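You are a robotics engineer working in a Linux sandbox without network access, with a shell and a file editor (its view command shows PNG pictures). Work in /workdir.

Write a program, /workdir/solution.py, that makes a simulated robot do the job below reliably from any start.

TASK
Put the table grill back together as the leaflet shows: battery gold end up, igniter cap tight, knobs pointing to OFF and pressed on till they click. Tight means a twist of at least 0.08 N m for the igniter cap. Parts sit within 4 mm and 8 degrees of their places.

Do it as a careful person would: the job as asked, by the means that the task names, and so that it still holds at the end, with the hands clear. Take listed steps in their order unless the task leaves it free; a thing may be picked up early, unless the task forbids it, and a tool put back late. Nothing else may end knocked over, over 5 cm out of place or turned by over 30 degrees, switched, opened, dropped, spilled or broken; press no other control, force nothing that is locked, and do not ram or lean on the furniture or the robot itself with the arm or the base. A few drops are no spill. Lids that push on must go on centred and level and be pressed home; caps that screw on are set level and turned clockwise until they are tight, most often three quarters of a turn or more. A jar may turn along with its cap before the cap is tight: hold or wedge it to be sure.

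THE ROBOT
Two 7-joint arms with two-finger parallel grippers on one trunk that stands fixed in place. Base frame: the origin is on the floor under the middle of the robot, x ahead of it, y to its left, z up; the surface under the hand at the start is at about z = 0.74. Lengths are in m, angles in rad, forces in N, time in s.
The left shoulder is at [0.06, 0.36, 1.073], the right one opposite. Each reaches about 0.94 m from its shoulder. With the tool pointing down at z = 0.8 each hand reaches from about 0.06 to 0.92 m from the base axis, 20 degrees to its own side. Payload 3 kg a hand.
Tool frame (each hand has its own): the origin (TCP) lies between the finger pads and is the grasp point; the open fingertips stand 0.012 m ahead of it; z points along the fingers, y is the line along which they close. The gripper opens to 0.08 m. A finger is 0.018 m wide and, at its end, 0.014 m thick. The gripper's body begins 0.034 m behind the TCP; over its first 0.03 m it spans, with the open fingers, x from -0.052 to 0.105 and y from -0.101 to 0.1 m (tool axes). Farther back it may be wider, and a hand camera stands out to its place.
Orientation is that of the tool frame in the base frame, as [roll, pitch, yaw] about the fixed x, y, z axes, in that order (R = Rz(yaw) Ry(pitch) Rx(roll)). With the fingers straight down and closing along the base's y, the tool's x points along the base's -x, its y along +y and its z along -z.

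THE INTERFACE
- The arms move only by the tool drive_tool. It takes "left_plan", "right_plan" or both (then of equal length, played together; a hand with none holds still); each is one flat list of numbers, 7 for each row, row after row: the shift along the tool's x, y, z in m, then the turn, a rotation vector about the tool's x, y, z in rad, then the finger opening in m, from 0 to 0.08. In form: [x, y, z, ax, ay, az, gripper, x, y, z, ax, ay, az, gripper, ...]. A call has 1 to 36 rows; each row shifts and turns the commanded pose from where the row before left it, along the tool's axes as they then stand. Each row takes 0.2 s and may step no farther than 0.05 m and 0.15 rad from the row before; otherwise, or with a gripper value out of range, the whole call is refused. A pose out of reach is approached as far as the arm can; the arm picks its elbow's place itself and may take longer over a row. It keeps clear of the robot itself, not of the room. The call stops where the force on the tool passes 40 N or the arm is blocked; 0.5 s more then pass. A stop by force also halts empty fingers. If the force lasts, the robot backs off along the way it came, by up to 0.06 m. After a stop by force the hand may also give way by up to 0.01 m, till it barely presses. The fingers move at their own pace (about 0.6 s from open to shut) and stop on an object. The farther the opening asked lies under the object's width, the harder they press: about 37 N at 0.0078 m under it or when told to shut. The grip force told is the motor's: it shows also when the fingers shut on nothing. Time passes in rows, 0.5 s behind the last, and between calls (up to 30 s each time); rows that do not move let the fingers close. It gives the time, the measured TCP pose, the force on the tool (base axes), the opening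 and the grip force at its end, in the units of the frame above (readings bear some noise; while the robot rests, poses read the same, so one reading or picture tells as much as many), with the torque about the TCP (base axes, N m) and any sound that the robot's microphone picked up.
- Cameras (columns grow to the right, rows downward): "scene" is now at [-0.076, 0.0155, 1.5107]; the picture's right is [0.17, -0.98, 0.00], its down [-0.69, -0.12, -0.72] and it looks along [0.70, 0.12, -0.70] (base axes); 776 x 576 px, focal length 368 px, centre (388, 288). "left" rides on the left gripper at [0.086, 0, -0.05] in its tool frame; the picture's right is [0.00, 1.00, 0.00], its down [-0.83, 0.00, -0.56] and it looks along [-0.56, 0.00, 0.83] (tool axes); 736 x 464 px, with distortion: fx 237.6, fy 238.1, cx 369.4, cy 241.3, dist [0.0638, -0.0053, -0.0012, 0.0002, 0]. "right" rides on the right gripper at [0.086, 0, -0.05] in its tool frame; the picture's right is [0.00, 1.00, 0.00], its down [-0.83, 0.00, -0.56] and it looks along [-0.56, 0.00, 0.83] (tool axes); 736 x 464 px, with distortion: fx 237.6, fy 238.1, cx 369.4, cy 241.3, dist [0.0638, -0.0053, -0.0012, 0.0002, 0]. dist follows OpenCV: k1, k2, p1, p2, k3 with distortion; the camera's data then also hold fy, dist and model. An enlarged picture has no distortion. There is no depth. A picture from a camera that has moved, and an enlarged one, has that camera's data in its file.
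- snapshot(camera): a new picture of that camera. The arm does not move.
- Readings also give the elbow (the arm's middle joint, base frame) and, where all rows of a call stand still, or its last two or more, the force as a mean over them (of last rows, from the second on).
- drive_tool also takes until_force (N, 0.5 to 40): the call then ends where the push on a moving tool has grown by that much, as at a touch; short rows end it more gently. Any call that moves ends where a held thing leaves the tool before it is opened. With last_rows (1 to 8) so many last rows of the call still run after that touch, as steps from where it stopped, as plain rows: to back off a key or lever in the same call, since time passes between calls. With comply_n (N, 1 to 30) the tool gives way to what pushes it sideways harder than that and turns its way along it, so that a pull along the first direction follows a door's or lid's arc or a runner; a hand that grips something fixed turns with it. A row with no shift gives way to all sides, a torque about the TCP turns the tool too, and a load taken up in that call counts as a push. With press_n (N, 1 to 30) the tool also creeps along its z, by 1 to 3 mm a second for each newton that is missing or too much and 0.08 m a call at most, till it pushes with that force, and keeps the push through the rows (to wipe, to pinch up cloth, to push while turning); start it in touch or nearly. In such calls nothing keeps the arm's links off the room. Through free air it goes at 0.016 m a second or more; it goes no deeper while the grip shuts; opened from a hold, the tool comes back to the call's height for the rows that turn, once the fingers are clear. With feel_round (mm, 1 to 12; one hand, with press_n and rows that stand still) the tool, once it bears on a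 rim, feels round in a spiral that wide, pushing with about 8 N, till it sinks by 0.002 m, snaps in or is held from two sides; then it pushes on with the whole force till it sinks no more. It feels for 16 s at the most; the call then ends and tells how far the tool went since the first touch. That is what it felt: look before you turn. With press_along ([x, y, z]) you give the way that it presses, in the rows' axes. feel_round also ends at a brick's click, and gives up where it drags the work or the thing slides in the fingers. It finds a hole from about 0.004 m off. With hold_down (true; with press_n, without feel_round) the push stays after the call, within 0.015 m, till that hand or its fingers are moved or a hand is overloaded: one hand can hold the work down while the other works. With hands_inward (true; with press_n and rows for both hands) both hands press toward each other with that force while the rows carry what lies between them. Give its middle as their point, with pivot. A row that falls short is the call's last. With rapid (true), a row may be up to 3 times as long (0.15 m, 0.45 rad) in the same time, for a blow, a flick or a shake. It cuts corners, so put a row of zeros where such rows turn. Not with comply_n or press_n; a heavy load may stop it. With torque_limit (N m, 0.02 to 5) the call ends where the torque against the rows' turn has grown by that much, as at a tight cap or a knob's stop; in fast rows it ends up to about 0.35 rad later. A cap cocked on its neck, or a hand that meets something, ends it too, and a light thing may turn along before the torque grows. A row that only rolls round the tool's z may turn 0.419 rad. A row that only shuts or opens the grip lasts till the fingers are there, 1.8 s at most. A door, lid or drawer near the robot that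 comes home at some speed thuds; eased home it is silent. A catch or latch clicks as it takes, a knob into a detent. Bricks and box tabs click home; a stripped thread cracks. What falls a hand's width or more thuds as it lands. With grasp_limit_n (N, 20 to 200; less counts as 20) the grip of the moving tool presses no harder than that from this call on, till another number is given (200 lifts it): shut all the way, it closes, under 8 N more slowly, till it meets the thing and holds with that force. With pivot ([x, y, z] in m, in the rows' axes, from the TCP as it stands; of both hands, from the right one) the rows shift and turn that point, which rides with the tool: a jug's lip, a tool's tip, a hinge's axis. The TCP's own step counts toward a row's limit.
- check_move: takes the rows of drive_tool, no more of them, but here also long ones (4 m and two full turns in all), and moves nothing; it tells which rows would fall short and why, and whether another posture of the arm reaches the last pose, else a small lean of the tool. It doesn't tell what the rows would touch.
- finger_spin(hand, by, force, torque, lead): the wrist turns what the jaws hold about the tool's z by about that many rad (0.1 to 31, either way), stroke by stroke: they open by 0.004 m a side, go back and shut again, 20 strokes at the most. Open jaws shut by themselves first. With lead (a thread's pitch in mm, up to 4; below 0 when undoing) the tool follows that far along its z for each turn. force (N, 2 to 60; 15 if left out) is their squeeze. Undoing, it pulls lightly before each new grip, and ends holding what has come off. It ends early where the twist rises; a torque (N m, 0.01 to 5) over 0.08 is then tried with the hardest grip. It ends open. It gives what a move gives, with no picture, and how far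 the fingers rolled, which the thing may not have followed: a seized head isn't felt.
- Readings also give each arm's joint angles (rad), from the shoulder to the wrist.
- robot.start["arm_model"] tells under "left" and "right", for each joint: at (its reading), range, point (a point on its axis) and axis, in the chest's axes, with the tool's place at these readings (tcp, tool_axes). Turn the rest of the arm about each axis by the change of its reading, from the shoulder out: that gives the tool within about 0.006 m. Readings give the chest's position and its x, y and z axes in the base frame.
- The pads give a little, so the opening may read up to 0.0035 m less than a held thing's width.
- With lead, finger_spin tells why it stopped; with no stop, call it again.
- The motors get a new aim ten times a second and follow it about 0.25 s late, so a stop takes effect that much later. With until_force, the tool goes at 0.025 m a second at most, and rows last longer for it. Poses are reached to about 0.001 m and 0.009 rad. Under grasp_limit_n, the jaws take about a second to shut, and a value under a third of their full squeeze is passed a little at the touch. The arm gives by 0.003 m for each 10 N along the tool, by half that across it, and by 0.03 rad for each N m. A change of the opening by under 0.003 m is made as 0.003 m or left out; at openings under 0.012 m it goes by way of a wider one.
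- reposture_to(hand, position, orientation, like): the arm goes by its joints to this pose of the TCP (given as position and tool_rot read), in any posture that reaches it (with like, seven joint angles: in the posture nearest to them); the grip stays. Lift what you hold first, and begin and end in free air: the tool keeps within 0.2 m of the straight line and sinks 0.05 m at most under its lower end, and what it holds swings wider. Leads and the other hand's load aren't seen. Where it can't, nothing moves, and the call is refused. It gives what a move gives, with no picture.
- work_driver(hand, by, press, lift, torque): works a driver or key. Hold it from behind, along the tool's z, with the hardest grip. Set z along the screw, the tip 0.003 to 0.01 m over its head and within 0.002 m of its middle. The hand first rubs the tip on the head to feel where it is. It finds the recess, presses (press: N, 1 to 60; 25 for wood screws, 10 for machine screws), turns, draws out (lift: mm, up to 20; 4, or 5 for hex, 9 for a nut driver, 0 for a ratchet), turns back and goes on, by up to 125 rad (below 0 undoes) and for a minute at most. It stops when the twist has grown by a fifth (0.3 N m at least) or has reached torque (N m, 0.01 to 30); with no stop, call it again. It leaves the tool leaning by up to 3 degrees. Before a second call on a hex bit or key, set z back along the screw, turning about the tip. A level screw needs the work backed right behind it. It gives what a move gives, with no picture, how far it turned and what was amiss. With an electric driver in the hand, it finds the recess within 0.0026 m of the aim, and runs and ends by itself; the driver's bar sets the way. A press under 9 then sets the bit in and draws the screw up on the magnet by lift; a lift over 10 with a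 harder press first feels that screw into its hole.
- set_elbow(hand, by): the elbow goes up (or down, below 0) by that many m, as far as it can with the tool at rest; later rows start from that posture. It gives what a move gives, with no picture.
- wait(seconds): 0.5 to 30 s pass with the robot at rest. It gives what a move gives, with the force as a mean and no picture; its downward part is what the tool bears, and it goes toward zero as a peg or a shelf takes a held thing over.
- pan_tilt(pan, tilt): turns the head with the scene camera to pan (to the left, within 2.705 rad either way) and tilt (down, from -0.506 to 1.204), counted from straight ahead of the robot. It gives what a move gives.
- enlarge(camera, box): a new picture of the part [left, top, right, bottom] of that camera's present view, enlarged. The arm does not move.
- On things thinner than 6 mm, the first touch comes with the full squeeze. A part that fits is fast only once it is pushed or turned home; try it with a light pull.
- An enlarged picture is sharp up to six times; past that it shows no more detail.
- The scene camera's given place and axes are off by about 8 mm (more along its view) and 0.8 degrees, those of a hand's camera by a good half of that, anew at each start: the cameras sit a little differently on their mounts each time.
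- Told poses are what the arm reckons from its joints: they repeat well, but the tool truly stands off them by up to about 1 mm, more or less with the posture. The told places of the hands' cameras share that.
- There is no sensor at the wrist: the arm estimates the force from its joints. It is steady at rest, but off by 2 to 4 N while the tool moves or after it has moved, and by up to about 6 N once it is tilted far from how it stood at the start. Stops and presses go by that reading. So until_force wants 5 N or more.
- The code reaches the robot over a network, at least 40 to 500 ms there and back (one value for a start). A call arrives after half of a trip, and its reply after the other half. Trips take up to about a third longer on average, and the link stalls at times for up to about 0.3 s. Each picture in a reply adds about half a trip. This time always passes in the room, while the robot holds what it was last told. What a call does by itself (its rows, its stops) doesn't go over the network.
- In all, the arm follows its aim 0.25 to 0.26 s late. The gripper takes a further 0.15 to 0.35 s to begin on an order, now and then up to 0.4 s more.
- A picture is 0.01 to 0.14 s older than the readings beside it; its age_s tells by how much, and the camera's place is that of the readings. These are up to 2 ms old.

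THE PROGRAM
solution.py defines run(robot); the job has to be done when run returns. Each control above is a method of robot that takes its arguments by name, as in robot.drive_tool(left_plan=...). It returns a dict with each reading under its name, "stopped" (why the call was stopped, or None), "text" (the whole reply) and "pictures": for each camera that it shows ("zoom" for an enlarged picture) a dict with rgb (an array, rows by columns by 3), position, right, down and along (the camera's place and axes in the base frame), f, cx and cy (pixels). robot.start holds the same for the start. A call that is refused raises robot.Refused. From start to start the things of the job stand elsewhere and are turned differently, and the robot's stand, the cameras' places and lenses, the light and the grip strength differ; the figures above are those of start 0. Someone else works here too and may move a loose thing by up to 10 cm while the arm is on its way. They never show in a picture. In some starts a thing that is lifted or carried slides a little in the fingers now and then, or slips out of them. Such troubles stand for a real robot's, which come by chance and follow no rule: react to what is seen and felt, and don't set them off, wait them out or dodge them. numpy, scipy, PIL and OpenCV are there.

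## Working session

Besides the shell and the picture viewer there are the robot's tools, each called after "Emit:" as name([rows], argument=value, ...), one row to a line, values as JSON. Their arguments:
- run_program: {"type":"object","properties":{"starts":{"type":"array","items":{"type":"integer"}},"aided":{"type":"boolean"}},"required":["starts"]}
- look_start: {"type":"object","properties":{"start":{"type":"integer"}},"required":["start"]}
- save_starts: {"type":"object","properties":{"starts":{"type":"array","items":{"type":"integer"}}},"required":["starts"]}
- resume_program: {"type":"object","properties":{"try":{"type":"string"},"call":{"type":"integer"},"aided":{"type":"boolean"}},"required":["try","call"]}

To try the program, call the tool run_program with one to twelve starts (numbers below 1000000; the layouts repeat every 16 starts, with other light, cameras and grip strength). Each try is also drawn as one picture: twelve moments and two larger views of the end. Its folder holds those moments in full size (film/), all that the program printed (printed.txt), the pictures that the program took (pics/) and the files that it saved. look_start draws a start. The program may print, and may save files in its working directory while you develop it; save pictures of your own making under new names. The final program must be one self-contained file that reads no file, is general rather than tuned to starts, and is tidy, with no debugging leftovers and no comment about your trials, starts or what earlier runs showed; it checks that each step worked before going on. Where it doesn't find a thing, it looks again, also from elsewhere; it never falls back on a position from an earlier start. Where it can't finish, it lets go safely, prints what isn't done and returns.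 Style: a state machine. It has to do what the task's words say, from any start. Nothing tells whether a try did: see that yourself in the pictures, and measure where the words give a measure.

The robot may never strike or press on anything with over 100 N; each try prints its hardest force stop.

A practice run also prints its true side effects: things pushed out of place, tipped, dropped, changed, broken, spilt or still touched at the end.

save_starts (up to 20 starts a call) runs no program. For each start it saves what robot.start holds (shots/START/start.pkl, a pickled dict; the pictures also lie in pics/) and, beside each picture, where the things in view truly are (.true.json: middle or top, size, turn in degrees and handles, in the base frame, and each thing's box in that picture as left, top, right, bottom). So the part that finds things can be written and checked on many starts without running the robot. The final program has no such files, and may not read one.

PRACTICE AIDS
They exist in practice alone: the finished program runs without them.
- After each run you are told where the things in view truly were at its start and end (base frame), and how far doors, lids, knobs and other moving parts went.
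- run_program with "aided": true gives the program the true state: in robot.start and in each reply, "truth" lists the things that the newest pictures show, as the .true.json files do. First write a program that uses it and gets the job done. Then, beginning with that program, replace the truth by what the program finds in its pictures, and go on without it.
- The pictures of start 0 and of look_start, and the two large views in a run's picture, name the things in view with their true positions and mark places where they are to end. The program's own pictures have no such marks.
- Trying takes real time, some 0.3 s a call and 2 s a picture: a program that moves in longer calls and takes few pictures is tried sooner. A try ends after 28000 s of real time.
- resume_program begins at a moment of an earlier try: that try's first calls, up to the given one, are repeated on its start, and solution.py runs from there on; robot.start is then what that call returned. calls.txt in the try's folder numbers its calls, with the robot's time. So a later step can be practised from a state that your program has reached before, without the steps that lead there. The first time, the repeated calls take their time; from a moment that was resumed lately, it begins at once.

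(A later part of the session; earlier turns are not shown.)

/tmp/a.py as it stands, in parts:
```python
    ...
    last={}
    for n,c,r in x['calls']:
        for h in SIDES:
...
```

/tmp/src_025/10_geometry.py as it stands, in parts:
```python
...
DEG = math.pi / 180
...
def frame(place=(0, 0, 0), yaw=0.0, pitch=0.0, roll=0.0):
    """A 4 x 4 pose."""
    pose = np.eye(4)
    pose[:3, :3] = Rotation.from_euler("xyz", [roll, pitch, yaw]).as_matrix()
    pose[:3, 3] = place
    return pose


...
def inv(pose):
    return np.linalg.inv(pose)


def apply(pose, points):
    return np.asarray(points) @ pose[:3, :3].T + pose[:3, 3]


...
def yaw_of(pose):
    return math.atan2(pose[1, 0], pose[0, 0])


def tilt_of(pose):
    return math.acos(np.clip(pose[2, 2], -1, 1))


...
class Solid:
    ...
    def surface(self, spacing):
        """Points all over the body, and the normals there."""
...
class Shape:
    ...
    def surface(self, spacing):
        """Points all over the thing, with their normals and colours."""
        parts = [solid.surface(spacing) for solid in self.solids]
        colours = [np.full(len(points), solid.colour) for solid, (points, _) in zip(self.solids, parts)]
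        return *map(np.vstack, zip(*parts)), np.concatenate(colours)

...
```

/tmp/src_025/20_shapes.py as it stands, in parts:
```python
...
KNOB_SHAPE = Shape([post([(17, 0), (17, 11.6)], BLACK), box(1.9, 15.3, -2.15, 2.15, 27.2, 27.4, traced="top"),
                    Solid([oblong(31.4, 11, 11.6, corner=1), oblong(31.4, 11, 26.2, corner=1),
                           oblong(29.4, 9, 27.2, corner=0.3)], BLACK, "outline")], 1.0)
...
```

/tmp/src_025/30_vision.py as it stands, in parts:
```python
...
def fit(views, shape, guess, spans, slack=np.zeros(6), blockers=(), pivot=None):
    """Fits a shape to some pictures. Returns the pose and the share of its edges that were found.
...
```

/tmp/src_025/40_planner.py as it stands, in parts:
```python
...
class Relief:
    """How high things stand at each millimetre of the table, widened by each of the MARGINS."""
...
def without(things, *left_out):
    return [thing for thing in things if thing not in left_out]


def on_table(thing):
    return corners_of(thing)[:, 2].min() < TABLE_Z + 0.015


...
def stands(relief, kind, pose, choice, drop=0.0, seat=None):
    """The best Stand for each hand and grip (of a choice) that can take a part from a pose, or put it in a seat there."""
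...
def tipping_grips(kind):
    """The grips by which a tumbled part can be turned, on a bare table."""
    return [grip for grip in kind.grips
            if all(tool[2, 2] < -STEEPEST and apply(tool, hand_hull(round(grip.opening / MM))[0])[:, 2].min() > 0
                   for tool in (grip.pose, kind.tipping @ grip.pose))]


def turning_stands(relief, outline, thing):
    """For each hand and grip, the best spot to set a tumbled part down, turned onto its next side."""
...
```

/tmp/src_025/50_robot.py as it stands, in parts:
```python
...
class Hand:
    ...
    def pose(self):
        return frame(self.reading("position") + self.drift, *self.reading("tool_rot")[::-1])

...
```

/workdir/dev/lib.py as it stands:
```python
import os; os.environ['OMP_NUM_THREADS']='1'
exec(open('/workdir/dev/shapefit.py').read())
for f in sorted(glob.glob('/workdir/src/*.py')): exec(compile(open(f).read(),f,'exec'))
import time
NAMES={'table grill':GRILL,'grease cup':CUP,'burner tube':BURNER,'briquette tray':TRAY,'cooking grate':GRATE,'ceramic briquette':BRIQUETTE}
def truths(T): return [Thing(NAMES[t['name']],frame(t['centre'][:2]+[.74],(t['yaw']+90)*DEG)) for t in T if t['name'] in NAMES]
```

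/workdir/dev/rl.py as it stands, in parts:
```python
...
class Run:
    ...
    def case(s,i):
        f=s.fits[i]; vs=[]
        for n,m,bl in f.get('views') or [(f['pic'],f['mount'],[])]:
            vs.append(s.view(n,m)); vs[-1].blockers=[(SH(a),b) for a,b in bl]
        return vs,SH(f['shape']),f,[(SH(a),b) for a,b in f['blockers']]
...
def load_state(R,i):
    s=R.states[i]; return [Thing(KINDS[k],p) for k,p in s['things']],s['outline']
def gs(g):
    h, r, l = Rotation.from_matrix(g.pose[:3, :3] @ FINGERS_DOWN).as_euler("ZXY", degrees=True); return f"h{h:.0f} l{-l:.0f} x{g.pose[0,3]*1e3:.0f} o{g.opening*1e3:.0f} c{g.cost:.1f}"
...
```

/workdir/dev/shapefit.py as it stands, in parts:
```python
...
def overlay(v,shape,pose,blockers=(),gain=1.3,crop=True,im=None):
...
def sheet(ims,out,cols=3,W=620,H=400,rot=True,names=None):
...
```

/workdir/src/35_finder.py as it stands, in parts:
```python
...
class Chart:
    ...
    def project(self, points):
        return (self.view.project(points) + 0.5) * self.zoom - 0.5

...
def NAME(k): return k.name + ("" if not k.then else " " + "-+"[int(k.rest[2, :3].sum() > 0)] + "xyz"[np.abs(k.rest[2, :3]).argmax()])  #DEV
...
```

```bash
cd /workdir && sed -i "s/for n,c,r in x\['calls'\]:/for n,c,r in x.get('calls',[]):/" /tmp/a.py && python3 /tmp/a.py | cut -c1-170 | head -60
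```

```text
-1 -0.2 45 q6 [-0.57 -0.15  1.28] |q5| [0.54 2.47] |q3| [1.01 2.37] inl [0.54 0.77 0.91] 13
-0.2 -0.1 24 q6 [-0.15 -0.07  0.85] |q5| [0.51 1.6 ] |q3| [0.64 2.4 ] inl [0.44 0.62 0.8 ] 13
-0.1 0 49 q6 [-0.07  0.16  1.24] |q5| [0.71 1.81] |q3| [0.61 2.26] inl [0.36 0.5  0.72] 17
0 0.1 120 q6 [0.01 0.12 1.24] |q5| [0.31 1.71] |q3| [0.36 2.28] inl [0.32 0.49 0.65] 34
0.1 0.2 175 q6 [0.1  0.22 1.24] |q5| [0.4  1.55] |q3| [0.27 2.35] inl [0.18 0.43 0.57] 37
0.2 0.3 319 q6 [0.21 0.32 1.2 ] |q5| [0.37 1.53] |q3| [0.28 2.28] inl [0.07 0.38 0.77] 45
0.3 0.4 586 q6 [0.3  0.41 1.05] |q5| [0.36 1.46] |q3| [0.28 2.45] inl [0.07 0.29 0.75] 51
0.4 0.5 972 q6 [0.42 0.52 1.2 ] |q5| [0.32 1.48] |q3| [0.26 2.52] inl [-0.06  0.21  0.67] 51
0.5 0.6 1613 q6 [0.53 0.63 1.25] |q5| [0.25 1.47] |q3| [0.24 2.54] inl [-0.21  0.18  0.61] 55
0.6 1.1 8322 q6 [0.65 0.93 1.99] |q5| [0.24 1.95] |q3| [0.27 2.76] inl [-0.72  0.06  0.53] 61
014_start17 532 left 0.13 0.43 [ 0.27  0.4  -0.12  2.27  0.03  0.13  0.09] [0.65 0.28 0.86]
014_start18 424 right 0.06 0.45 [ 0.4   0.47 -0.21  2.38 -0.33  0.08  0.81] [ 0.58 -0.25  0.79]
014_start19 231 right 0.14 0.4 [-2.31 -0.77  2.32  2.14  1.43  0.7  -1.83] [ 0.62 -0.36  0.78]
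014_start22 72 left 0.12 0.48 [-0.48  0.6   0.37  2.12 -0.09  0.13 -0.07] [0.69 0.41 0.82]
014_start22 141 left 0.14 0.55 [ 0.71  0.87 -0.02  1.67 -1.04  0.42 -1.41] [ 0.61 -0.09  0.76]
014_start24 309 left 0.14 0.56 [ 1.06  0.88 -0.36  1.79 -0.14  0.18 -2.23] [ 0.59 -0.1   0.76]
014_start24 331 right 0.14 0.4 [ 0.26  0.54  0.07  2.14  1.02  0.39 -1.93] [ 0.61 -0.17  0.79]
014_start25 555 left 0.07 0.43 [-0.36  0.37  0.43  2.33 -0.96  0.21  0.99] [0.61 0.27 0.86]
014_start25 565 left 0.11 0.39 [-0.4   0.3   0.48  2.36 -0.84  0.23  0.89] [0.61 0.27 0.89]
014_start26 47 right 0.15 0.43 [-0.04  0.62  0.22  2.2  -0.53  0.19  0.39] [ 0.61 -0.22  0.76]
014_start26 228 left 0.11 0.48 [ 0.16  0.59  0.38  2.07 -1.04  0.3  -2.02] [0.58 0.01 0.83]
014_start26 313 left -0.02 0.5 [ 0.09  0.37 -0.11  2.43 -0.46 -0.    0.57] [0.6  0.34 0.84]
014_start26 540 left 0.13 0.43 [ 0.28  0.39 -0.13  2.28 -0.15  0.13  0.35] [0.65 0.26 0.86]
014_start28 317 right 0.14 0.43 [-0.11  0.68  0.53  2.12  0.25  0.19 -1.28] [ 0.61 -0.09  0.8 ]
014_start28 359 right 0.11 0.5 [-0.53  0.81  0.8   1.99 -1.31  0.48  1.  ] [ 0.67 -0.18  0.82]
014_start29 390 right 0.04 0.51 [ 0.09  0.71  0.36  1.93  1.02  0.32 -1.92] [ 0.65 -0.08  0.8 ]
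014_start29 396 right 0.1 0.46 [ 0.1   0.63  0.34  1.96  0.96  0.36 -1.84] [ 0.65 -0.08  0.83]
014_start29 455 left 0.11 0.4 [-1.07  0.94  0.92  2.21 -0.95  0.32 -0.55] [0.62 0.33 0.79]
014_start29 456 left 0.07 0.44 [-1.03  0.98  0.87  2.18 -1.    0.3  -0.53] [0.62 0.32 0.77]
014_start30 412 left 0.08 0.51 [-1.14  0.97  0.84  1.87 -0.1   0.2  -1.11] [0.73 0.57 0.84]
014_start30 426 left 0.04 0.55 [-1.17  1.08  0.84  1.84 -0.32  0.17 -0.97] [0.73 0.57 0.81]
014_start30 432 left 0.14 0.49 [-1.13  0.96  0.82  1.86 -0.29  0.24 -0.9 ] [0.73 0.57 0.84]
014_start30 513 left 0.12 0.39 [-0.53  0.51  0.41  2.33 -0.88  0.25  0.84] [0.58 0.37 0.79]
014_start30 670 left 0.1 0.43 [ 0.25  0.35 -0.13  2.34 -0.32  0.12  0.55] [0.63 0.28 0.86]
014_start30 675 left 0.08 0.45 [ 0.24  0.39 -0.13  2.33 -0.31  0.09  0.55] [0.63 0.28 0.85]
014_start31 282 right 0.1 0.46 [-0.16  0.63  0.48  2.21 -0.1   0.12 -0.76] [ 0.61 -0.14  0.8 ]
014_start31 288 right 0.14 0.41 [-0.21  0.55  0.53  2.25 -0.08  0.16 -0.74] [ 0.61 -0.14  0.83]
014_start31 326 right 0.09 0.49 [-0.83  0.96  0.77  1.95 -0.19  0.19 -1.06] [ 0.73 -0.36  0.8 ]
015_start34 55 right 0.1 0.41 [ 2.49 -0.73 -2.28  2.05 -1.61  0.95 -0.99] [ 0.67 -0.32  0.83]
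015_start34 72 right -0.08 0.51 [ 1.84 -1.13 -2.07  2.15 -0.78  0.15 -0.71] [ 0.69 -0.4   0.86]
015_start34 88 right -0.6 0.91 [ 2.4  -0.96 -2.13  2.1  -2.47  0.91  2.06] [ 0.69 -0.22  0.83]
015_start34 105 right 0.14 0.38 [ 2.28 -1.48 -1.92  1.83 -1.01  0.56 -0.81] [ 0.7  -0.13  0.83]
015_start34 122 right -0.18 0.71 [ 2.31 -0.96 -2.4   1.9  -1.28  0.02  0.27] [ 0.74 -0.34  0.84]
015_start36 55 right -0.56 0.91 [ 2.33 -0.92 -2.14  2.12 -2.4   0.59  1.83] [ 0.66 -0.21  0.83]
015_start36 168 right -0.1 0.56 [ 1.96 -1.46 -1.96  1.78 -0.81  0.26 -0.83] [ 0.79 -0.4   0.86]
015_start37 54 right 0.01 0.39 [ 2.29 -1.54 -1.94  1.97 -0.9   0.44 -0.97] [ 0.63 -0.07  0.83]
015_start37 71 right -0.3 0.67 [ 2.17 -0.92 -2.37  2.21 -1.16 -0.19 -0.12] [ 0.65 -0.3   0.84]
015_start37 73 right -0.26 0.64 [ 2.06 -0.91 -2.24  2.24 -1.15 -0.1  -0.13] [ 0.65 -0.3   0.87]
015_start37 87 right -0.45 0.8 [ 2.52 -1.11 -2.04  2.06 -2.4   1.21  2.07] [ 0.69 -0.15  0.83]
015_start37 125 right 0.04 0.51 [ 2.09 -1.11 -2.11  1.93 -0.88  0.27 -0.48] [ 0.74 -0.34  0.86]
015_start37 141 right -0.32 0.83 [ 2.56 -1.04 -2.18  1.84 -2.15  0.71  1.71] [ 0.74 -0.17  0.83]
015_start37 158 right -0.06 0.66 [ 2.56 -0.95 -2.25  1.81 -1.81  0.75  1.69] [ 0.75 -0.23  0.83]
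015_start39 54 right -0.03 0.47 [ 2.54 -0.74 -2.26  2.09 -1.77  1.05 -0.89] [ 0.67 -0.29  0.83]
015_start39 86 right -0.5 0.9 [ 2.37 -0.99 -2.18  2.   -2.34  0.43  1.6 ] [ 0.68 -0.2   0.83]
015_start39 135 right 0.07 0.35 [ 2.44 -1.66 -1.86  1.55 -0.54  0.57 -1.34] [ 0.76 -0.09  0.83]
015_start39 152 right -0.13 0.6 [ 2.05 -1.41 -2.    1.79 -0.91  0.21 -0.66] [ 0.78 -0.36  0.86]
017_start32 59 right -0.24 0.66 [-0.88  0.86  0.88  2.27 -0.17 -0.15 -0.94] [ 0.67 -0.29  0.84]
017_start32 61 right -0.19 0.62 [-0.93  0.8   0.95  2.3  -0.16 -0.11 -0.91] [ 0.67 -0.29  0.87]
017_start32 87 right -0.27 0.77 [ 0.89  0.76 -0.66  2.04 -0.86 -0.27  1.3 ] [ 0.67 -0.11  0.83]
017_start32 100 right -0.24 0.68 [-0.93  1.16  1.01  1.97 -0.37 -0.05 -0.94] [ 0.76 -0.29  0.86]
```

```bash
cd /workdir && grep -n "CHAOS\|MOVE knob\|TROUBLE\|missing" runs/025_start5030/log.txt | tail -32 | cut -c1-240; cat > /tmp/a.py <<'E'
exec(open('/workdir/dev/rl.py').read())
R=Run('025_start5030'); th,ol=load_state(R,-1)
g=th[0].pose
for t in th:
    if 'knob' in t.kind.name or t is th[0]: print(NAME(t.kind),t.pose[:3,3].round(3),(inv(g)@t.pose)[:3,3].round(3),round(yaw_of(t.pose)/DEG),round(tilt_of(t.pose)/DEG))
print(len(R.pics), R.pics[-3:])
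E
python3 /tmp/a.py; ls runs/025_start5030 runs/025_start5030/film
```

```text
1238:  CHAOS dropped
1242:  TROUBLE the igniter cap has not come along
1251:  missing [] [('igniter cap', 0.35, 1.41, 0.86, [0.763, -0.435, 0.74, 0], 'ap:1.41/0.86 -z:1.15/0.74 +x:0.87/0.53')] cpu 2
1253:  missing [] [] cpu 0
1259:  missing [] [] cpu 4
1261:  missing [] [] cpu 0
1343:  MOVE knob r w11 l5 r0 x-0 (0.641,-0.339 h21 c0.0)->(0.701,0.066 h0 c0.1) up0  cpu 0
1378:  MOVE knob r w11 l-0 r0 x0 (0.774,-0.348 h96 c0.0)->(0.701,-0.086 h180 c0.1) up0  cpu 0
1383:  CHAOS planned knob 12
1394:  CHAOS dropped
1398:  TROUBLE the knob has not arrived
1405:  missing [] [('knob -y', 0.61, 1.05, 0.77, [0.802, -0.268, 0.74, 46], '-y:1.05/0.77 -y:0.96/0.52 +y:0.89/0.47')] cpu 15
1407:  missing [] [] cpu 0
1413:  missing [] [] cpu 3
1415:  missing [] [] cpu 0
1417:  TROUBLE there is no way to move the knob
1420:  missing [] [] cpu 0
1424:  missing [] [] cpu 3
1426:  missing [] [] cpu 0
1428:  TROUBLE there is no way to move the knob
1431:  missing [] [] cpu 0
1435:  missing [] [] cpu 3
1437:  missing [] [] cpu 0
1439:  TROUBLE there is no way to move the knob
1442:  missing [] [] cpu 0
1446:  missing [] [] cpu 3
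1448:  missing [] [] cpu 0
1450:  TROUBLE there is no way to move the knob
1453:  missing [] [] cpu 0
1457:  missing [] [] cpu 3
1459:  missing [] [] cpu 0
1461:  TROUBLE there is no way to move the knob
grill [ 0.786 -0.01   0.739] [0. 0. 0.] 0 0
knob [0.701 0.065 0.801] [-0.085  0.076  0.061] 0 0
knob -y [ 0.802 -0.268  0.74 ] [ 0.016 -0.258  0.001] 146 46
227 ['/workdir/runs/025_start5030/pics/825_zoom.png', '/workdir/runs/025_start5030/pics/826_zoom.png', '/workdir/runs/025_start5030/pics/827_zoom.png']
runs/025_start5030:
calls.txt
dev.pkl
film
film.png
log.txt
pics
printed.txt
solution.py

runs/025_start5030/film:
00_0s.png
01_44s.png
02_104s.png
03_162s.png
04_280s.png
05_398s.png
06_650s.png
07_902s.png
08_1112s.png
09_1300s.png
10_1603s.png
11_1830s.png
```

```bash
cd /workdir && cat > /tmp/a.py <<'E'
exec(open('/workdir/dev/rl.py').read())
R=Run('025_start5030'); th,ol=load_state(R,-1)
for t in th:
    if on_table(t): print(NAME(t.kind),t.pose[:3,3].round(3),round(yaw_of(t.pose)/DEG),round(tilt_of(t.pose)/DEG))
k=[t for t in th if t.kind.then][0]
rel=Relief(without(th,k))
print(k.kind.shape.low,k.kind.shape.high,k.kind.tops)
print('tipping',[gs(g) for g in tipping_grips(k.kind)])
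print('picks',len(stands(rel,k.kind,k.pose,k.kind.grips)),len(stands(rel,k.kind,k.pose,k.kind.makeshifts)))
print(len(turning_stands(rel,ol,k)))
E
python3 /tmp/a.py; sed -n 1396,1417p runs/025_start5030/log.txt | cut -c1-200
```

```text
grill [ 0.786 -0.01   0.739] 0 0
knob -y [ 0.802 -0.268  0.74 ] 146 46
leaflet [ 0.98  -0.122  0.74 ] -4 0
battery holder [ 0.84  -0.405  0.74 ] 35 0
[-0.017 -0.017  0.   ] [0.017 0.017 0.034] [(0, 0, np.float64(33.895909182903125))]
tipping ['h-0 l-55 x6 o46 c3.4', 'h-0 l-55 x6 o41 c3.8', 'h-0 l-50 x5 o46 c2.8', 'h-0 l-50 x5 o41 c3.2', 'h180 l30 x4 o46 c1.0', 'h180 l30 x4 o41 c1.4', 'h180 l35 x5 o46 c1.4', 'h180 l35 x5 o41 c1.8']
picks 0 0
16
  c725 t1764 r 1  z=138.5 w=0.0 F [0.5 0.3 0.1] e1.26 j3=0.5  right joints allow a turn about the tool's z of: [4.712, -1.92]
     err [  39.2 -143.5    9.5] [   2.   -5. -799.]
  TROUBLE the knob has not arrived
RECOVER after call 725
SEARCH after call 726
  c727 t1772 r 25  z=168.0 w=0.0 F [-1.6  1.5 -1.6] e1.23 j3=-0.1  right joints allow a turn about the tool's z of: [1.745, -4.538]
     err [ 0.3  0.7 -0.6] [-2.  7.  3.]
   fit291 pic195 battery holder s=0.86 mm [ 0.  -0.2 -0. ] deg [0.  0.  0.1]
   fit292 pic195 knob -y s=0.77 mm [ 0.   0.  -0.1] deg [-0.1  0.1  0. ]
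  missing [] [('knob -y', 0.61, 1.05, 0.77, [0.802, -0.268, 0.74, 46], '-y:1.05/0.77 -y:0.96/0.52 +y:0.89/0.47')] cpu 15
SEARCH after call 729
  missing [] [] cpu 0
SURVEY after call 729
  c730 t1793 r 19  z=378.6 w=0.0 F [-0.1  1.9 -1.7] e1.37 j3=-0.3  right joints allow a turn about the tool's z of: [2.967, -2.793]
     err [-1.7  1.4  0. ] [-1.  0. -4.]
   fit293 pic196 grill s=0.83 mm [-0.3 -0.2  0. ] deg [ 0.  0. -0.]
   fit294 pic197 table s=0.93 mm [-14.2  10.1  16.8] deg [ 0.  -0.  -0.2]
  missing [] [] cpu 3
SEARCH after call 736
  missing [] [] cpu 0
CHOOSE after call 736
  TROUBLE there is no way to move the knob
```

```bash
cd /workdir && cat dev/sf.py && python3 dev/sf.py 025_start5030:292,p195 && cat src/35_finder.py
```

```text
"""sf.py RUN:fit,fit,pPIC ... : draws fits (p = plain picture)"""
exec(open('/workdir/dev/rl.py').read())
ims=[];names=[]
for a in sys.argv[1:]:
    r,l=a.split(':'); R=Run(r)
    for i in l.split(','):
        im=R.view(int(i[1:])).rgb[...,::-1] if i[0]=='p' else R.draw(int(i),crop=False)
        ims.append(im[::-1,::-1] if im.shape[1]==736 else im); names.append(r+':'+i)
sheet(ims,'/workdir/pics/t.png',3 if len(ims)>4 else 2,*((520,330) if len(ims)>4 else (736,464)),rot=False,names=names)


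# ---------------------------------------------------------------- spotting things by their colours

# Logarithms of red / green, green / blue and green, less those of the table: the mean and the spread.
HUES = np.array([[[0.00, 0.00, -0.05], [0.08, 0.05, 0.45]],  # TABLE
                 [[-0.42, -0.13, 0.45], [0.08, 0.05, 0.42]],  # STEEL
                 [[-0.36, -0.01, 0.60], [0.07, 0.04, 0.35]],  # BEIGE
                 [[-0.60, -0.35, -0.45], [0.12, 0.07, 0.35]],  # BLUE
                 [[-0.33, -0.14, -0.85], [0.16, 0.06, 0.30]],  # BLACK
                 [[-0.05, 0.78, -0.10], [0.22, 0.20, 0.50]],  # GOLD
                 [[0.57, -0.07, -0.40], [0.18, 0.08, 0.35]],  # RED
                 [[-0.85, 0.22, -0.30], [0.20, 0.10, 0.35]],  # GREEN
                 [[-0.17, 0.22, 0.00], [0.08, 0.06, 0.35]]], np.float32)  # WOOD
# How a thing may lie: flat on the table, or else leaning on something or on top of it
FLAT = [frame()]
PROPPED = [frame([0, 0, 0.02])] + [frame(**{axis: angle}) for axis in ("pitch", "roll") for angle in (0.5, -0.5)]


def hues_of(rgb):
    tone = np.log(rgb.astype(np.float32) + 12)
    return np.dstack([tone[..., 0] - tone[..., 1], tone[..., 1] - tone[..., 2], tone[..., 1]])


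def sunlit(rgb, hues, least):
    """Patches, of some pixels at least, where the table is so bright that its red is cut off."""
    red, green, _ = cv2.split(np.int16(rgb))
    labels = ndimage.label((red > 0.9 * GLARE) & (red - green > 18) & (np.abs(hues[..., 1]) < 0.17))[0]
    return (labels > 0) & (np.bincount(labels.ravel()) > least)[labels]


def table_outline(view):
    """The corners of the table's top, or None: an oblong of its size, redder just inside than just outside."""
    cell, rim, middle = 0.005, 4, view.ground(view.size / 2, TABLE_Z)[0]
    redness = hues_of(view.rgb) @ [1, -0.7, 0]
    redness = np.float32(np.maximum(redness, np.percentile(redness, 35)))
    top = np.pad(np.ones(np.rint(2 * TABLE_SHAPE.high[:2] / cell).astype(int) + [5, 0], np.float32), rim)
    band = top - cv2.blur(top, (2 * rim + 1,) * 2, borderType=cv2.BORDER_CONSTANT)
    grid, guesses = np.mgrid[-0.7:0.9:cell, -1.1:1.1:cell, :1][..., 0].transpose(1, 2, 0), []
    for yaw in np.arange(-25, 26) * DEG:
        places = apply(frame(middle, yaw), grid)
        plan = cv2.remap(redness, np.float32(view.project(places)), None, cv2.INTER_LINEAR,
                         borderMode=cv2.BORDER_REPLICATE)
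        _, score, _, (column, row) = cv2.minMaxLoc(cv2.filter2D(plan, -1, band))
        guesses.append((score, frame(places[row, column] + [0.012, 0, 0], yaw)))
    pose = max(guesses, key=lambda guess: guess[0])[1]
    support = fit([view], TABLE_SHAPE, pose, [0.02, 0.02, 0.02, 0, 0, 0.02], [0, 0, 0, 0.02, 0.02, 0])[1]
    LOG.append(f"table {support:.2f}")  #DEV
    return np.float32(apply(pose, TABLE_SHAPE.corners[4:])[:, :2]) if support > 0.5 else None


class Chart:
    """A reduced copy of a view, with the odds of each colour at each pixel, and the unexplained part of the table."""

    def __init__(self, view, outline, zoom=0.5):
        self.view, self.zoom, self.scale = view, zoom, zoom * view.scale(view.ground(view.size / 2, TABLE_Z)[0])
        rgb = cv2.resize(view.rgb, None, fx=zoom, fy=zoom, interpolation=cv2.INTER_AREA)
        hues = hues_of(rgb)
        places = self.ground(np.indices(hues.shape[:2])[::-1].reshape(2, -1).T, TABLE_Z)[:, :2]
        shares = (places - outline[0]) @ inv(outline[[1, 3]] - outline[0])
        self.open = np.float32((np.abs(shares - 0.5) < 0.5).all(1).reshape(hues.shape[:2]))
        samples = hues[self.open >= self.open.max()]
        redness = samples[:, 0] - samples[:, 1]
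        hues -= np.median(samples[redness > np.percentile(redness, 85) - 0.15], axis=0)
        odds = np.array([(1 + (((hues - mean) / spread) ** 2).sum(2) / 6) ** -5 for mean, spread in HUES])
        odds[TABLE, sunlit(rgb, hues, (0.07 * self.scale) ** 2)] = 5
        self.odds = odds / (odds.sum(0) + 2e-5)
        self.odds[BEIGE, rgb[..., 1] > GLARE] = 1 - self.odds[TABLE, rgb[..., 1] > GLARE]

    def project(self, points):
        return (self.view.project(points) + 0.5) * self.zoom - 0.5

    def ground(self, pixels, z):
        return self.view.ground((np.asarray(pixels) + 0.5) / self.zoom - 0.5, z)

    def paint(self, canvas, shape, pose, corner=(0, 0)):
        def ahead(points):
            return (points - eye) @ along > 0.01

        along, eye = (inv(pose) @ self.view.pose)[:3, 2:].T
        for solid in sorted(shape.solids, key=lambda solid: -np.linalg.norm(solid.middle - eye) - solid.radius):
            points = solid.corners if ahead(solid.corners).all() else solid.surface(8 * MM)[0]
            pixels = np.clip(self.project(apply(pose, points[ahead(points)])) - corner, -9999, 9999)
            if len(pixels):
                cv2.fillConvexPoly(canvas, cv2.convexHull(np.int32(8 * pixels)), solid.colour, shift=3)
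        return canvas

    def cover(self, shape, pose):
        """Marks the pixels of a known thing as explained."""
        drawn = self.paint(np.zeros(self.open.shape, np.uint8), shape, pose)
        self.open[cv2.dilate(drawn, None, iterations=2) > 0] = 0

    def match(self, shape, pose, reach):
        """Shifts a pose by up to reach (m) to where the colours agree best. Returns it with its score."""
        middle = apply(pose, shape.middle)
        scale = self.view.scale(middle) * self.zoom
        rim, reach = max(2, round(4 * MM * scale)), round(reach * scale)
        pixels = self.project(apply(pose, shape.corners))
        low, high = np.floor(pixels.min(0)).astype(int) - rim, np.ceil(pixels.max(0)).astype(int) + rim
        if (high - low > 2 * self.view.size * self.zoom).any():
            return pose, 0.0
        drawn = self.paint(np.zeros((high - low)[::-1], np.uint8), shape, pose, low)
        halo = (cv2.dilate(drawn, None, iterations=rim) > 0) & (drawn == 0)

        def under(layer, mask):
            window = cv2.warpAffine(layer * self.open, np.c_[np.eye(2), reach - low], tuple(high - low + 2 * reach))
            return cv2.matchTemplate(window, mask.astype(np.float32), cv2.TM_CCORR)

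        def mean(layer, mask):
            return under(layer, mask) / (0.9 * under(1, mask) + 0.1 * mask.sum() + 1e-3)

        colours, areas = np.unique(drawn[drawn > 0], return_counts=True)
        scores = sum(share * mean(0.6 * self.odds[colour] + 0.4 * (1 - self.odds[TABLE]), drawn == colour)
                     for colour, share in zip(colours, np.sqrt(areas) / np.sqrt(areas).sum()))
        scores -= 0.7 * mean(0.6 * self.odds[colours[areas.argmax()]] + 0.4 * (1 - self.odds[TABLE]), halo)
        _, score, _, shift = cv2.minMaxLoc(scores)
        return shifted(pose, *self.ground(self.project(middle) + shift - reach, middle[2])[0] - middle), score


def within(outline, place):
    """How far a place lies inside a polygon."""
    return cv2.pointPolygonTest(outline, (float(place[0]), float(place[1])), True)


def identify(chart, kind, pixel, blockers, spans, props):
    """The best pose of a kind whose spotting colour shows at a pixel: its worth, the pose, and its edges' support."""
    points, _, colours = kind.shape.surface(6 * MM)
    mark = points[colours == kind.colour]
    reach = 0.3 * np.ptp(mark, axis=0).max() + 5 * MM
    step = min(0.35, 14 * MM / np.ptp(points, axis=0).max()) if kind.shape.high[2] < 0.08 else 0.2
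    sweep, trials = 2 * math.pi / kind.turns, []
    for yaw, prop in itertools.product(np.linspace(0, sweep, math.ceil(sweep / step), endpoint=False), props):
        floor = TABLE_Z + HOLDER_FLOOR * (kind is BATTERY) - min((points @ prop[2, :3]).min(), 0)
        pose = frame([0, 0, floor], yaw) @ prop
        anchor = apply(pose, mark.mean(0))
        trials.append(chart.match(kind.shape, shifted(pose, *chart.ground(pixel, anchor[2])[0] - anchor), reach))
    trials.sort(key=lambda trial: -trial[1])
    if trials[0][1] < 0.3:
        return 0.0, None, 0.0

    def refined(guess, wide):
        view, tilt = chart.view, 0.25 * (props is PROPPED)
        shifts = np.multiply(spans, [wide, wide, 2.5 if tilt else 1])
        pose, support = fit([view], kind.shape, guess, [*shifts, tilt, tilt, step * (kind.turns <= 4)],
                            blockers=blockers)
        looks = chart.match(kind.shape, pose, 0)[1] + 0.3 * hole_vote(view, kind, pose, blockers)
        if not tilt:
            pose = frame(view.ground(view.project(pose[:3, 3]), guess[2, 3])[0], yaw_of(pose))
        return 0.7 * looks + support - 0.6 * tilt, pose, support

    results = [refined(pose, 1) for pose, score in trials[:3 + len(props)] if score > trials[0][1] - 0.12]
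    best = max(results, key=lambda result: result[0])[1]
    results += [refined(best @ frame(yaw=yaw), 2) for yaw in ((0, math.pi) if kind.turns == 1 else (0,))]
    return max(results, key=lambda result: result[0])


def spot(chart, wanted, known, spans=(0.006, 0.006, 0)):
    """Finds things of the wanted kinds (a list with repeats) among the unexplained pixels of a chart.

    Only a hand's camera is near enough to make out parts that have tumbled.
    """
    found, wanted, view = [], list(wanted), chart.view
    for colour in (GREEN, GOLD, BLUE, WOOD, BEIGE, BLACK, STEEL):
        beds = {GOLD: (GRATE, TRAY), BLUE: (GRATE,)}.get(colour, ())  # a part that has fallen on these still stands out
        for shape, pose in bodies(thing for thing in known if thing.kind not in beds) + view.blockers:
            if colour != GREEN:
                chart.cover(shape, pose)
        untried = np.ones_like(chart.open)
        for _ in range(len(wanted) + (3 if view.hand else 6)):
            kinds = [kind for kind in dict.fromkeys(wanted + TUMBLED * bool(view.hand))
                     if kind.part in wanted and kind.colour == colour]
            if not kinds:
                break
            size = min(min((kind.shape.high - kind.shape.low)[:2]) for kind in kinds) * chart.scale
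            density = cv2.GaussianBlur(chart.odds[colour] * chart.open, (0, 0), 0.3 * size) * untried
            _, peak, _, pixel = cv2.minMaxLoc(density)
            if peak < (0.2 if view.hand else 0.12):
                break
            results = []
            for props in (FLAT, PROPPED) if view.hand else (FLAT,):
                results += [(*identify(chart, kind, pixel, bodies(known + found), spans, props), kind) for kind in kinds]
                worth, pose, support, kind = max(results, key=lambda result: result[0])
                if not 0.6 < worth < 1.22:
                    break
            LOG.append((NAME(kind), round(peak, 2), round(worth, 2), round(support, 2), pose is not None and pose[:3, 3].round(3).tolist() + [round(tilt_of(pose) / DEG)], *([" ".join(f"{NAME(r[3])[-2:]}:{r[0]:.2f}/{r[2]:.2f}" for r in sorted(results, key=lambda r: -r[0])[:3])] if view.hand else [])))  #DEV
            if worth < 1.02 or support < 0.6:
                cv2.circle(untried, pixel, round(0.6 * size), 0, -1)
                continue
            chart.cover(kind.shape, pose)
            if view.inside(view.project(apply(pose, kind.shape.points))).mean() > 0.9:
                found.append(Thing(kind, pose))
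                found[-1].log = LOG[-1] if view.hand else LOG.pop()  #DEV
                wanted.remove(kind.part)
    return found
def NAME(k): return k.name + ("" if not k.then else " " + "-+"[int(k.rest[2, :3].sum() > 0)] + "xyz"[np.abs(k.rest[2, :3]).argmax()])  #DEV
ALL = [GRILL, LEAFLET, HOLDER, CUP, BURNER, TRAY, BRIQUETTE, GRATE, BATTERY, CAP, KNOB] + TUMBLED  #DEV
LOG=[]  #DEV
```

View /workdir/pics/t.png

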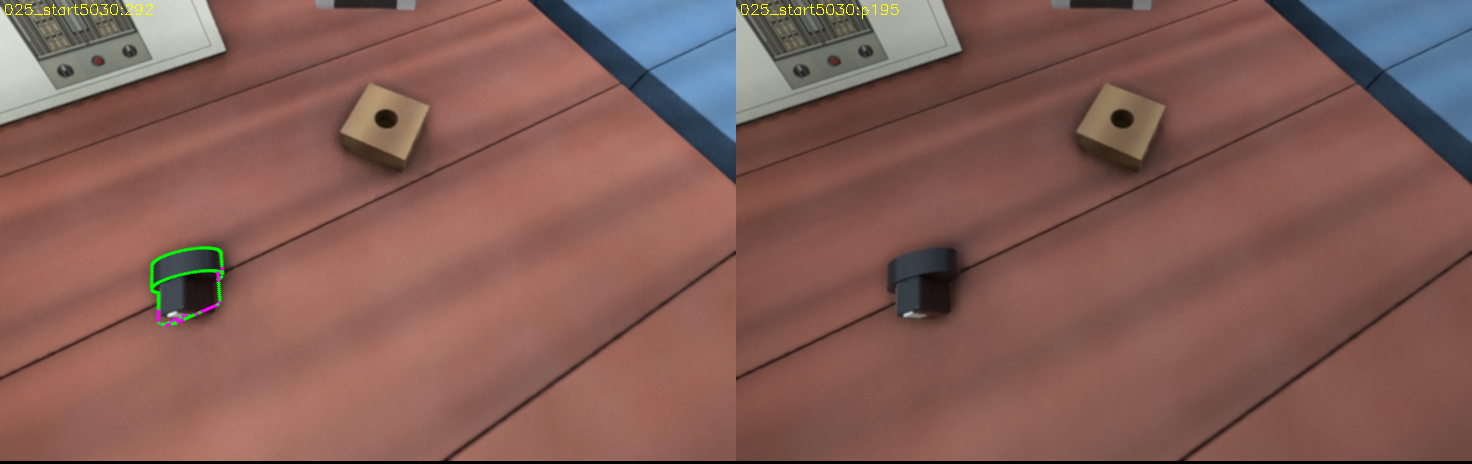

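```bash
cd /workdir && cat src/20_shapes.py; cat dev/t_tum.py; cat dev/ed.py
```

```text
# ---------------------------------------------------------------- the grill, its parts and the hand

PANEL_X, STEM_Y, BAY_X, BAY_Y, POCKET = -85.8, 76.0, 38.0, 56.6, 38.47
HOLDER_FLOOR = 4 * MM
# Where holes are, and which way they face
BURNER_HOLES = [(x, 8.9 * y, 18.7, 0, y, 0.87) for x in np.linspace(-40.2, 55.2, 16) for y in (0.5, -0.5)]
BRIQUETTE_HOLES = [(x, y, 23.6, 0, 0, 1) for x in (4, -4) for y in (6, -6)]


def chamfered(x0, x1, y0, y1, z0, z1, dx=0.0, dy=0.0, traced="all"):
    """A wall whose top is cut back by dx at the side x1 and by dy at the side y1."""
    cut_x, cut_y = x1 - math.copysign(dx, x1 - x0), y1 - math.copysign(dy, y1 - y0)
    return Solid([oblong(abs(x - x0), abs(y - y0), z, (x0 + x) / 2, (y0 + y) / 2)
                  for x, y, z in ((x1, y1, z0), (x1, y1, z1 - 3), (cut_x, cut_y, z1))], STEEL, traced)


def grill_shape():
    """The origin lies on the table under the middle; x points to the back, where OFF is."""
    solids = [box(-121.5, -46, -115.2, 115.2, 10, 59.6, traced="top"),
              box(-46, 122, -115.9, 115.9, 10, 28, traced="none"),
              box(-11, 87, -21.3, 21.3, 28, 31.9, traced="top"),
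              post([(11, 59.8), (11, 71.8)], BLACK, x=PANEL_X),
              post([(9.1, 71.8), (9.1, 72)], BLACK, "top", x=PANEL_X)]
    for side in (1, -1):
        y = side * STEM_Y
        solids += [chamfered(-46, 122, side * 115.9, side * 111.9, 28, 97, dy=1.7, traced="top"),
                   post([(8, 59.6), (8, 61)], BLACK, "top", PANEL_X, y),
                   post([(3.1, 61), (3.1, 69.6), (2.05, 71.6)], GOLD, "outline", PANEL_X, y, 16),
                   Solid([[[-68.5, y, z], [-63, y - 2.6, z], [-63, y + 2.6, z]] for z in (59.6, 59.9)], RED, "top")]
    for outer, wall, edge, notch in ((-46, -42, -31.9, 10.75), (122, 118, 107.9, 5.85)):
        solids += [chamfered(outer, wall, -115.9, 115.9, 28, 97, dx=1.7, traced="top"),
                   box(wall, edge, -17.9, 17.9, 82.1, 87.5), box(wall, edge, -1.4, 1.4, 87.5, 96, traced="none")]
        for side in (1, -1):
            solids += [box(wall, edge, side * 93.9, side * 111.9, 82.1, 87.5)]
            solids += [chamfered(wall, edge, side * y0, side * y1, 28, top, dy=2) for y0, y1, top in (
                (26.7, 30.6, 62.5), (86.6, 82.6, 62.5), (30.6, BAY_Y - notch, 54.6), (82.6, BAY_Y + notch, 54.6))]
    return Shape(solids, 2.0)


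def tray_shape():
    solids = [box(-78.5, 78.5, -25, 25, 0, 4, BLUE, "outline")]
    solids += [box(-78.5, 78.5, side * 21.7, side * 25, 4, 11.7, BLUE) for side in (1, -1)]
    return Shape(solids + [box(k * POCKET - 1.55, k * POCKET + 1.55, -21.7, 21.7, 4, 11.7, BLUE) for k in range(-2, 3)])


def briquette_shape():
    body = Solid([oblong(30, 37.5, 0), oblong(33, 40.8, 3.3), oblong(33, 40.8, 17.2), oblong(18.3, 24.5, 23.5)], BEIGE)
    return Shape([body] + [post([(1.8, 23.5), (1.8, 23.7)], BLACK, "top", x, y, 12)
                           for x, y, *_ in BRIQUETTE_HOLES], 1.0)


def grate_shape():
    """The handle is on the side -y."""
    solids = [box(-35, 35, -51.2, -45.8, 19.4, 33.4)]
    for end in (1, -1):
        solids += [box(end * 71.6, end * 78.4, -53.8, 53.8, 0, 5.8),
                   box(end * 30, end * 35, -51.2, -45.8, 6, 19.4, traced="none")]
    return Shape(solids + [rod([(1.8, -72), (1.8, 72)], (k - 3.5) * 13.86, 5.1, 12, 0.3) for k in range(8)])


GRILL_SHAPE, TRAY_SHAPE, BRIQUETTE_SHAPE, GRATE_SHAPE = grill_shape(), tray_shape(), briquette_shape(), grate_shape()
TABLE_SHAPE = Shape([box(-350, 350, -600, 600, -30, 0, TABLE)], 6.0)
LEAFLET_SHAPE = Shape([Solid([oblong(1, 420, 3), oblong(1, 420, 257, 159)], STEEL, "outline")], 4.0)
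CUP_SHAPE = Shape([Solid([oblong(89.7, 35.8, z, corner=4.4) for z in (0, 21.6)], traced="top"),
                   Solid([oblong(86.8, 33.3, z, corner=3.1) for z in (21.6, 21.8)], traced="top")])
BURNER_SHAPE = Shape([box(-78.3, -56.9, -9.6, 9.6, 0, 20.4, GOLD), box(64.2, 78.4, -4.7, 4.7, 0, 14.4),
                      rod([(8.9, -56.9), (8.9, 61.6), (7.8, 64.2)], 0, 11, 24, 0.6)])
BATTERY_SHAPE = Shape([post([(5.3, 0), (6.8, 1.5), (6.8, 34.2)], GREEN, "outline"),
                       post([(6.9, 34.5), (6.9, 49.2)], GOLD), post([(2.6, 49.2), (2.6, 50.7)], count=16)], 1.0)
HOLDER_SHAPE = Shape([box(-22.4, 22.4, -22.4, 22.4, 0, 19.7, WOOD)])
CAP_SHAPE = Shape([post([(15.45, 0), (15.45, 25.8), (14, 28.9)], BLACK), post([(9, 29.1), (8.55, 32)], RED)], 1.0)
KNOB_SHAPE = Shape([post([(17, 0), (17, 11.6)], BLACK), box(1.9, 15.3, -2.15, 2.15, 27.2, 27.4, traced="top"),
                    Solid([oblong(31.4, 11, 11.6, corner=1), oblong(31.4, 11, 26.2, corner=1),
                           oblong(29.4, 9, 27.2, corner=0.3)], BLACK, "outline")], 1.0)


@functools.cache
def hand_shape(opening):
    """The palm and the fingers at an opening (mm), in the tool's axes. Only the black pads are traced."""
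    solids = [Solid([oblong(37, 200, -34), oblong(43, 203, -40), oblong(64, 204, -100)], traced="none")]
    for side in (1, -1):
        for colour, rings in ((BLACK, [(17.4, 0, 9.4, 9.9), (17.4, 0, 9.4, -5.3)]),
                              (STEEL, [(16.4, 9.9, 14, 9.9), (16.4, 9.9, 15.5, -5)]),
                              (STEEL, [(17.4, 8.2, 15.5, -5), (21, 17, 26, -23)]),
                              (STEEL, [(21, 17, 26, -23), (21, 17, 26, -34)])):
            solids.append(Solid([oblong(width, outer - inner, z, 0, side * (opening + inner + outer) / 2)
                                 for width, inner, outer, z in rings], colour, "all" if colour == BLACK else "none"))
    return Shape(solids, 1.0)


@functools.cache
def hand_hull(opening):
    """Points, with normals, on the room that the hand needs at an opening (mm)."""
    camera = [(95, -43), (113, -69), (87, -88), (68, -60)]
    finger = [(17.6, 0, 14.2, 13.4), (21, 4, 25.4, -23), (21, 4, 26, -34)]
    parts = [Solid([oblong(width, outer - inner, z, 0, side * (opening + inner + outer) / 2)
                    for width, inner, outer, z in finger]).surface(3 * MM) for side in (1, -1)]
    parts += [solid.surface(6 * MM) for solid in (
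        Solid([oblong(38, 203, -32.3), oblong(46, 206, -40), oblong(68, 208, -100)]), box(-55, -26, -21, 21, -82, -43),
        box(25, 80, -12, 12, -90, -64), Solid([[[x, y, z] for x, z in camera] for y in (-16, 16)]))]
    parts.append(post([(50, -100), (95, -118), (95, -165)], count=16).surface(15 * MM))
    return tuple(map(np.vstack, zip(*parts)))
"""spot on the chaos close-ups"""
exec(open('/workdir/dev/rl.py').read())
import re
ims=[];names=[]
for r in sys.argv[1:]:
    r,_,sel=r.partition(':'); sel=dict((x+'=').split('=')[:2] for x in sel.split(',') if x)
    R=Run(r); L=open(R.d+'/log.txt').read(); st=R.states[-1]; calls=pickle.load(open(R.d+'/dev.pkl','rb'))['calls']
    for m in re.finditer(r'c(\d+) t\d+ (\w) [^\n]*\n[^\n]*\nDROPPED (.*) pic (\d+)',L):
        if sel and m[4] not in sel: continue
        h={'l':'left','r':'right'}[m[2]]; k=KINDS[sel.get(m[4]) or m[3]]; v=R.view(int(m[4]),st['mounts'][h]); v.hand=h
        c=[c for c in calls if c[0]==int(m[1])][0][2]; v.blockers=[(hand_shape(round(c[h+'_gripper_width']/MM)),frame(c[h+'_position'],*c[h+'_tool_rot'][::-1]))]
        mid=v.ground(v.size/2,.75)[0]
        things=[Thing(KINDS[n],p) for n,p in st['things']]
        known=[t for t in things if t.kind is not k]
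        LOG.clear(); t0=time.time(); found=spot(Chart(v),[k]*(4 if k is BRIQUETTE else 2 if k in(BURNER,KNOB) else 1),known,st['outline'],(.008,.008,.002))
        print(r[-2:],m[4],f'{time.time()-t0:.0f}s',*[f'\n    {l[4]} {l[5]}' for l in LOG if l[2]>.8 and (k is not BRIQUETTE or l[0]!='briquette' or l[3]<.7)])
        im=np.ascontiguousarray(v.rgb[...,::-1])
        for t in found:
            for p in v.project(apply(t.pose,Trace(v,t.kind.shape,t.pose).points)): cv2.circle(im,tuple(np.int32(p+.5)),1,(0,255,255) if t.kind.then else (0,255,0),-1)
        if not found or any(t.kind.then for t in found): ims.append(im[::-1,::-1]); names.append(f'{r[-2:]}:{m[4]} '+','.join(NAME(t.kind)[-2:] for t in found))
sheet(ims,'/workdir/pics/t.png',4,440,277,rot=False,names=names)
def sub(f,a,b,n=1):
    s=open(f).read(); assert a in s,(f,a); open(f,'w').write(s.replace(a,b,n))
def cut(f,a,b,new):
    """replace from the start of a up to (not including) b"""
    s=open(f).read(); i=s.index(a); j=s.index(b,i+1) if b else len(s); open(f,'w').write(s[:i]+new+s[j:])
```

```bash
cd /workdir && cat > /tmp/a.py <<'E'
exec(open('/workdir/dev/rl.py').read())
R=Run('025_start5030'); th,ol=load_state(R,-1)
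k=[t for t in th if t.kind.then][0]
P=k.pose@k.kind.rest
print('up in part axes',P[2,:3].round(2),P[:3,3])
v,sh,f,bl=R.case(292)
res=[]
for a in range(0,360,15):
    p,s=fit(v,KNOB_SHAPE,P@frame(yaw=a*DEG),[.002,.002,.002,.15,.15,.15]); res.append((s,p)); print(a,round(s,2),p[2,:3].round(2),round(apply(p,KNOB_SHAPE.surface(.002)[0])[:,2].min(),4))
p=max(res,key=lambda r:r[0])[1]
im=overlay(v[-1],KNOB_SHAPE,p,[],crop=True,gain=1.5)
c=np.int32(v[-1].project(p[:3,3])); raw=v[-1].rgb[c[1]-60:c[1]+60,c[0]-60:c[0]+60,::-1]
sheet([im[::-1,::-1],np.uint8(np.clip(raw*1.8,0,255))[::-1,::-1]],'pics/t.png',2,500,500,rot=False)
E
python3 /tmp/a.py; grep -h "('knob [-+]" runs/*/log.txt | grep -o "('knob [-+][^)]*)" | head -20
```

```text
up in part axes [-0.47 -0.88 -0.  ] [ 0.821 -0.267  0.751]
0 0.76 [-0.47 -0.88 -0.  ] 0.7338
15 0.77 [-0.63 -0.77  0.02] 0.7335
30 0.73 [-0.85 -0.53  0.01] 0.7338
45 0.79 [-0.96 -0.29  0.01] 0.7339
60 0.9 [-0.97  0.22  0.02] 0.7335
75 0.89 [-0.97  0.23  0.01] 0.7338
90 0.75 [-0.88  0.47  0.  ] 0.7339
105 0.75 [-0.73  0.68  0.  ] 0.7338
120 0.74 [-0.53  0.85  0.  ] 0.7338
135 0.71 [-0.29  0.96 -0.  ] 0.7339
150 0.69 [-0.03  1.   -0.  ] 0.7338
165 0.68 [ 0.23  0.97 -0.  ] 0.7337
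180 0.74 [ 0.47  0.88 -0.  ] 0.7338
195 0.68 [0.68 0.73 0.  ] 0.7338
210 0.69 [0.85 0.53 0.  ] 0.7338
225 0.76 [0.96 0.29 0.01] 0.7339
240 0.88 [ 0.98 -0.21  0.02] 0.7338
255 0.93 [ 0.97 -0.23  0.01] 0.7338
270 0.91 [ 0.97 -0.24  0.02] 0.7334
285 0.73 [ 0.73 -0.68 -0.  ] 0.7338
300 0.73 [ 0.53 -0.85 -0.  ] 0.7338
315 0.72 [ 0.29 -0.96 -0.  ] 0.7339
330 0.71 [ 0.03 -1.   -0.  ] 0.7338
345 0.68 [-0.23 -0.97 -0.  ] 0.7338
('knob +y', 0.62, 1.3, 0.84, [0.644, -0.228, 0.74, 0], '+y:1.30/0.84 -y:1.22/0.76 +x:1.02/0.62')
('knob -y', 0.55, 1.33, 0.96, [0.647, -0.228, 0.74, 0], '-y:1.33/0.96 +y:1.31/0.95 ob:0.67/0.51')
('knob +y', 0.74, 1.25, 0.82, [0.645, -0.229, 0.74, 0], '+y:1.25/0.82 -y:1.22/0.80 ob:0.86/0.43')
('knob +y', 0.87, 1.26, 0.79, [0.646, -0.228, 0.74, 0], '+y:1.26/0.79 -y:1.09/0.69 ob:0.80/0.42')
('knob -y', 0.9, 1.31, 0.72, [0.647, -0.228, 0.74, 0], '-y:1.31/0.72 +y:1.27/0.72 ob:0.94/0.45')
('knob +y', 0.81, 1.23, 0.96, [0.733, -0.249, 0.743, 23], '+y:1.23/0.96 +y:1.15/0.76 -y:1.12/0.75')
('knob -y', 0.57, 1.26, 0.79, [0.73, -0.256, 0.74, 0], '-y:1.26/0.79 +y:1.00/0.54 ob:0.94/0.52')
('knob -y', 0.83, 1.25, 0.84, [0.659, -0.331, 0.74, 0], '-y:1.25/0.84 +y:1.18/0.78 +x:1.06/0.72')
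('knob -y', 0.6, 1.07, 0.82, [0.653, -0.329, 0.751, 51], '-y:1.07/0.82 +y:1.06/0.82 ob:1.02/0.62')
('knob -y', 0.35, 0.98, 0.73, [0.646, -0.339, 0.765, 19], '-y:0.98/0.73 +y:0.96/0.72 +y:0.90/0.53')
('knob +y', 0.73, 1.26, 0.89, [0.745, -0.379, 0.743, 41], '+y:1.26/0.89 +x:1.14/0.69 +y:1.05/0.57')
('knob -y', 0.56, 1.0, 0.71, [0.551, -0.274, 0.739, 21], '-y:1.00/0.71 +y:0.98/0.68 -y:0.93/0.54')
('knob -y', 0.3, 0.99, 0.7, [0.552, -0.276, 0.74, 30], '-y:0.99/0.70 +y:0.99/0.69 -y:0.92/0.51')
('knob +y', 0.28, 0.96, 0.58, [0.547, -0.27, 0.74, 0], '+y:0.96/0.58 -y:0.96/0.54 -y:0.93/0.66')
('knob -y', 0.24, 0.99, 0.71, [0.551, -0.276, 0.742, 30], '-y:0.99/0.71 -y:0.93/0.55 ob:0.84/0.46')
('knob -y', 0.21, 1.0, 0.71, [0.552, -0.275, 0.739, 30], '-y:1.00/0.71 +y:0.98/0.69 +y:0.95/0.56')
('knob -y', 0.47, 0.94, 0.89, [0.785, 0.166, 0.746, 27], '-y:0.94/0.89 +y:0.87/0.68 -y:0.86/0.66')
('knob -y', 0.38, 0.93, 0.89, [0.775, 0.169, 0.744, 14], '-y:0.93/0.89 +y:0.87/0.68 -y:0.86/0.66')
('knob +y', 0.56, 0.99, 0.69, [0.551, -0.276, 0.741, 31], '+y:0.99/0.69 -y:0.98/0.69 +y:0.96/0.57')
('knob +y', 0.29, 0.98, 0.69, [0.551, -0.276, 0.741, 31], '+y:0.98/0.69 -y:0.98/0.69 -y:0.95/0.56')
```

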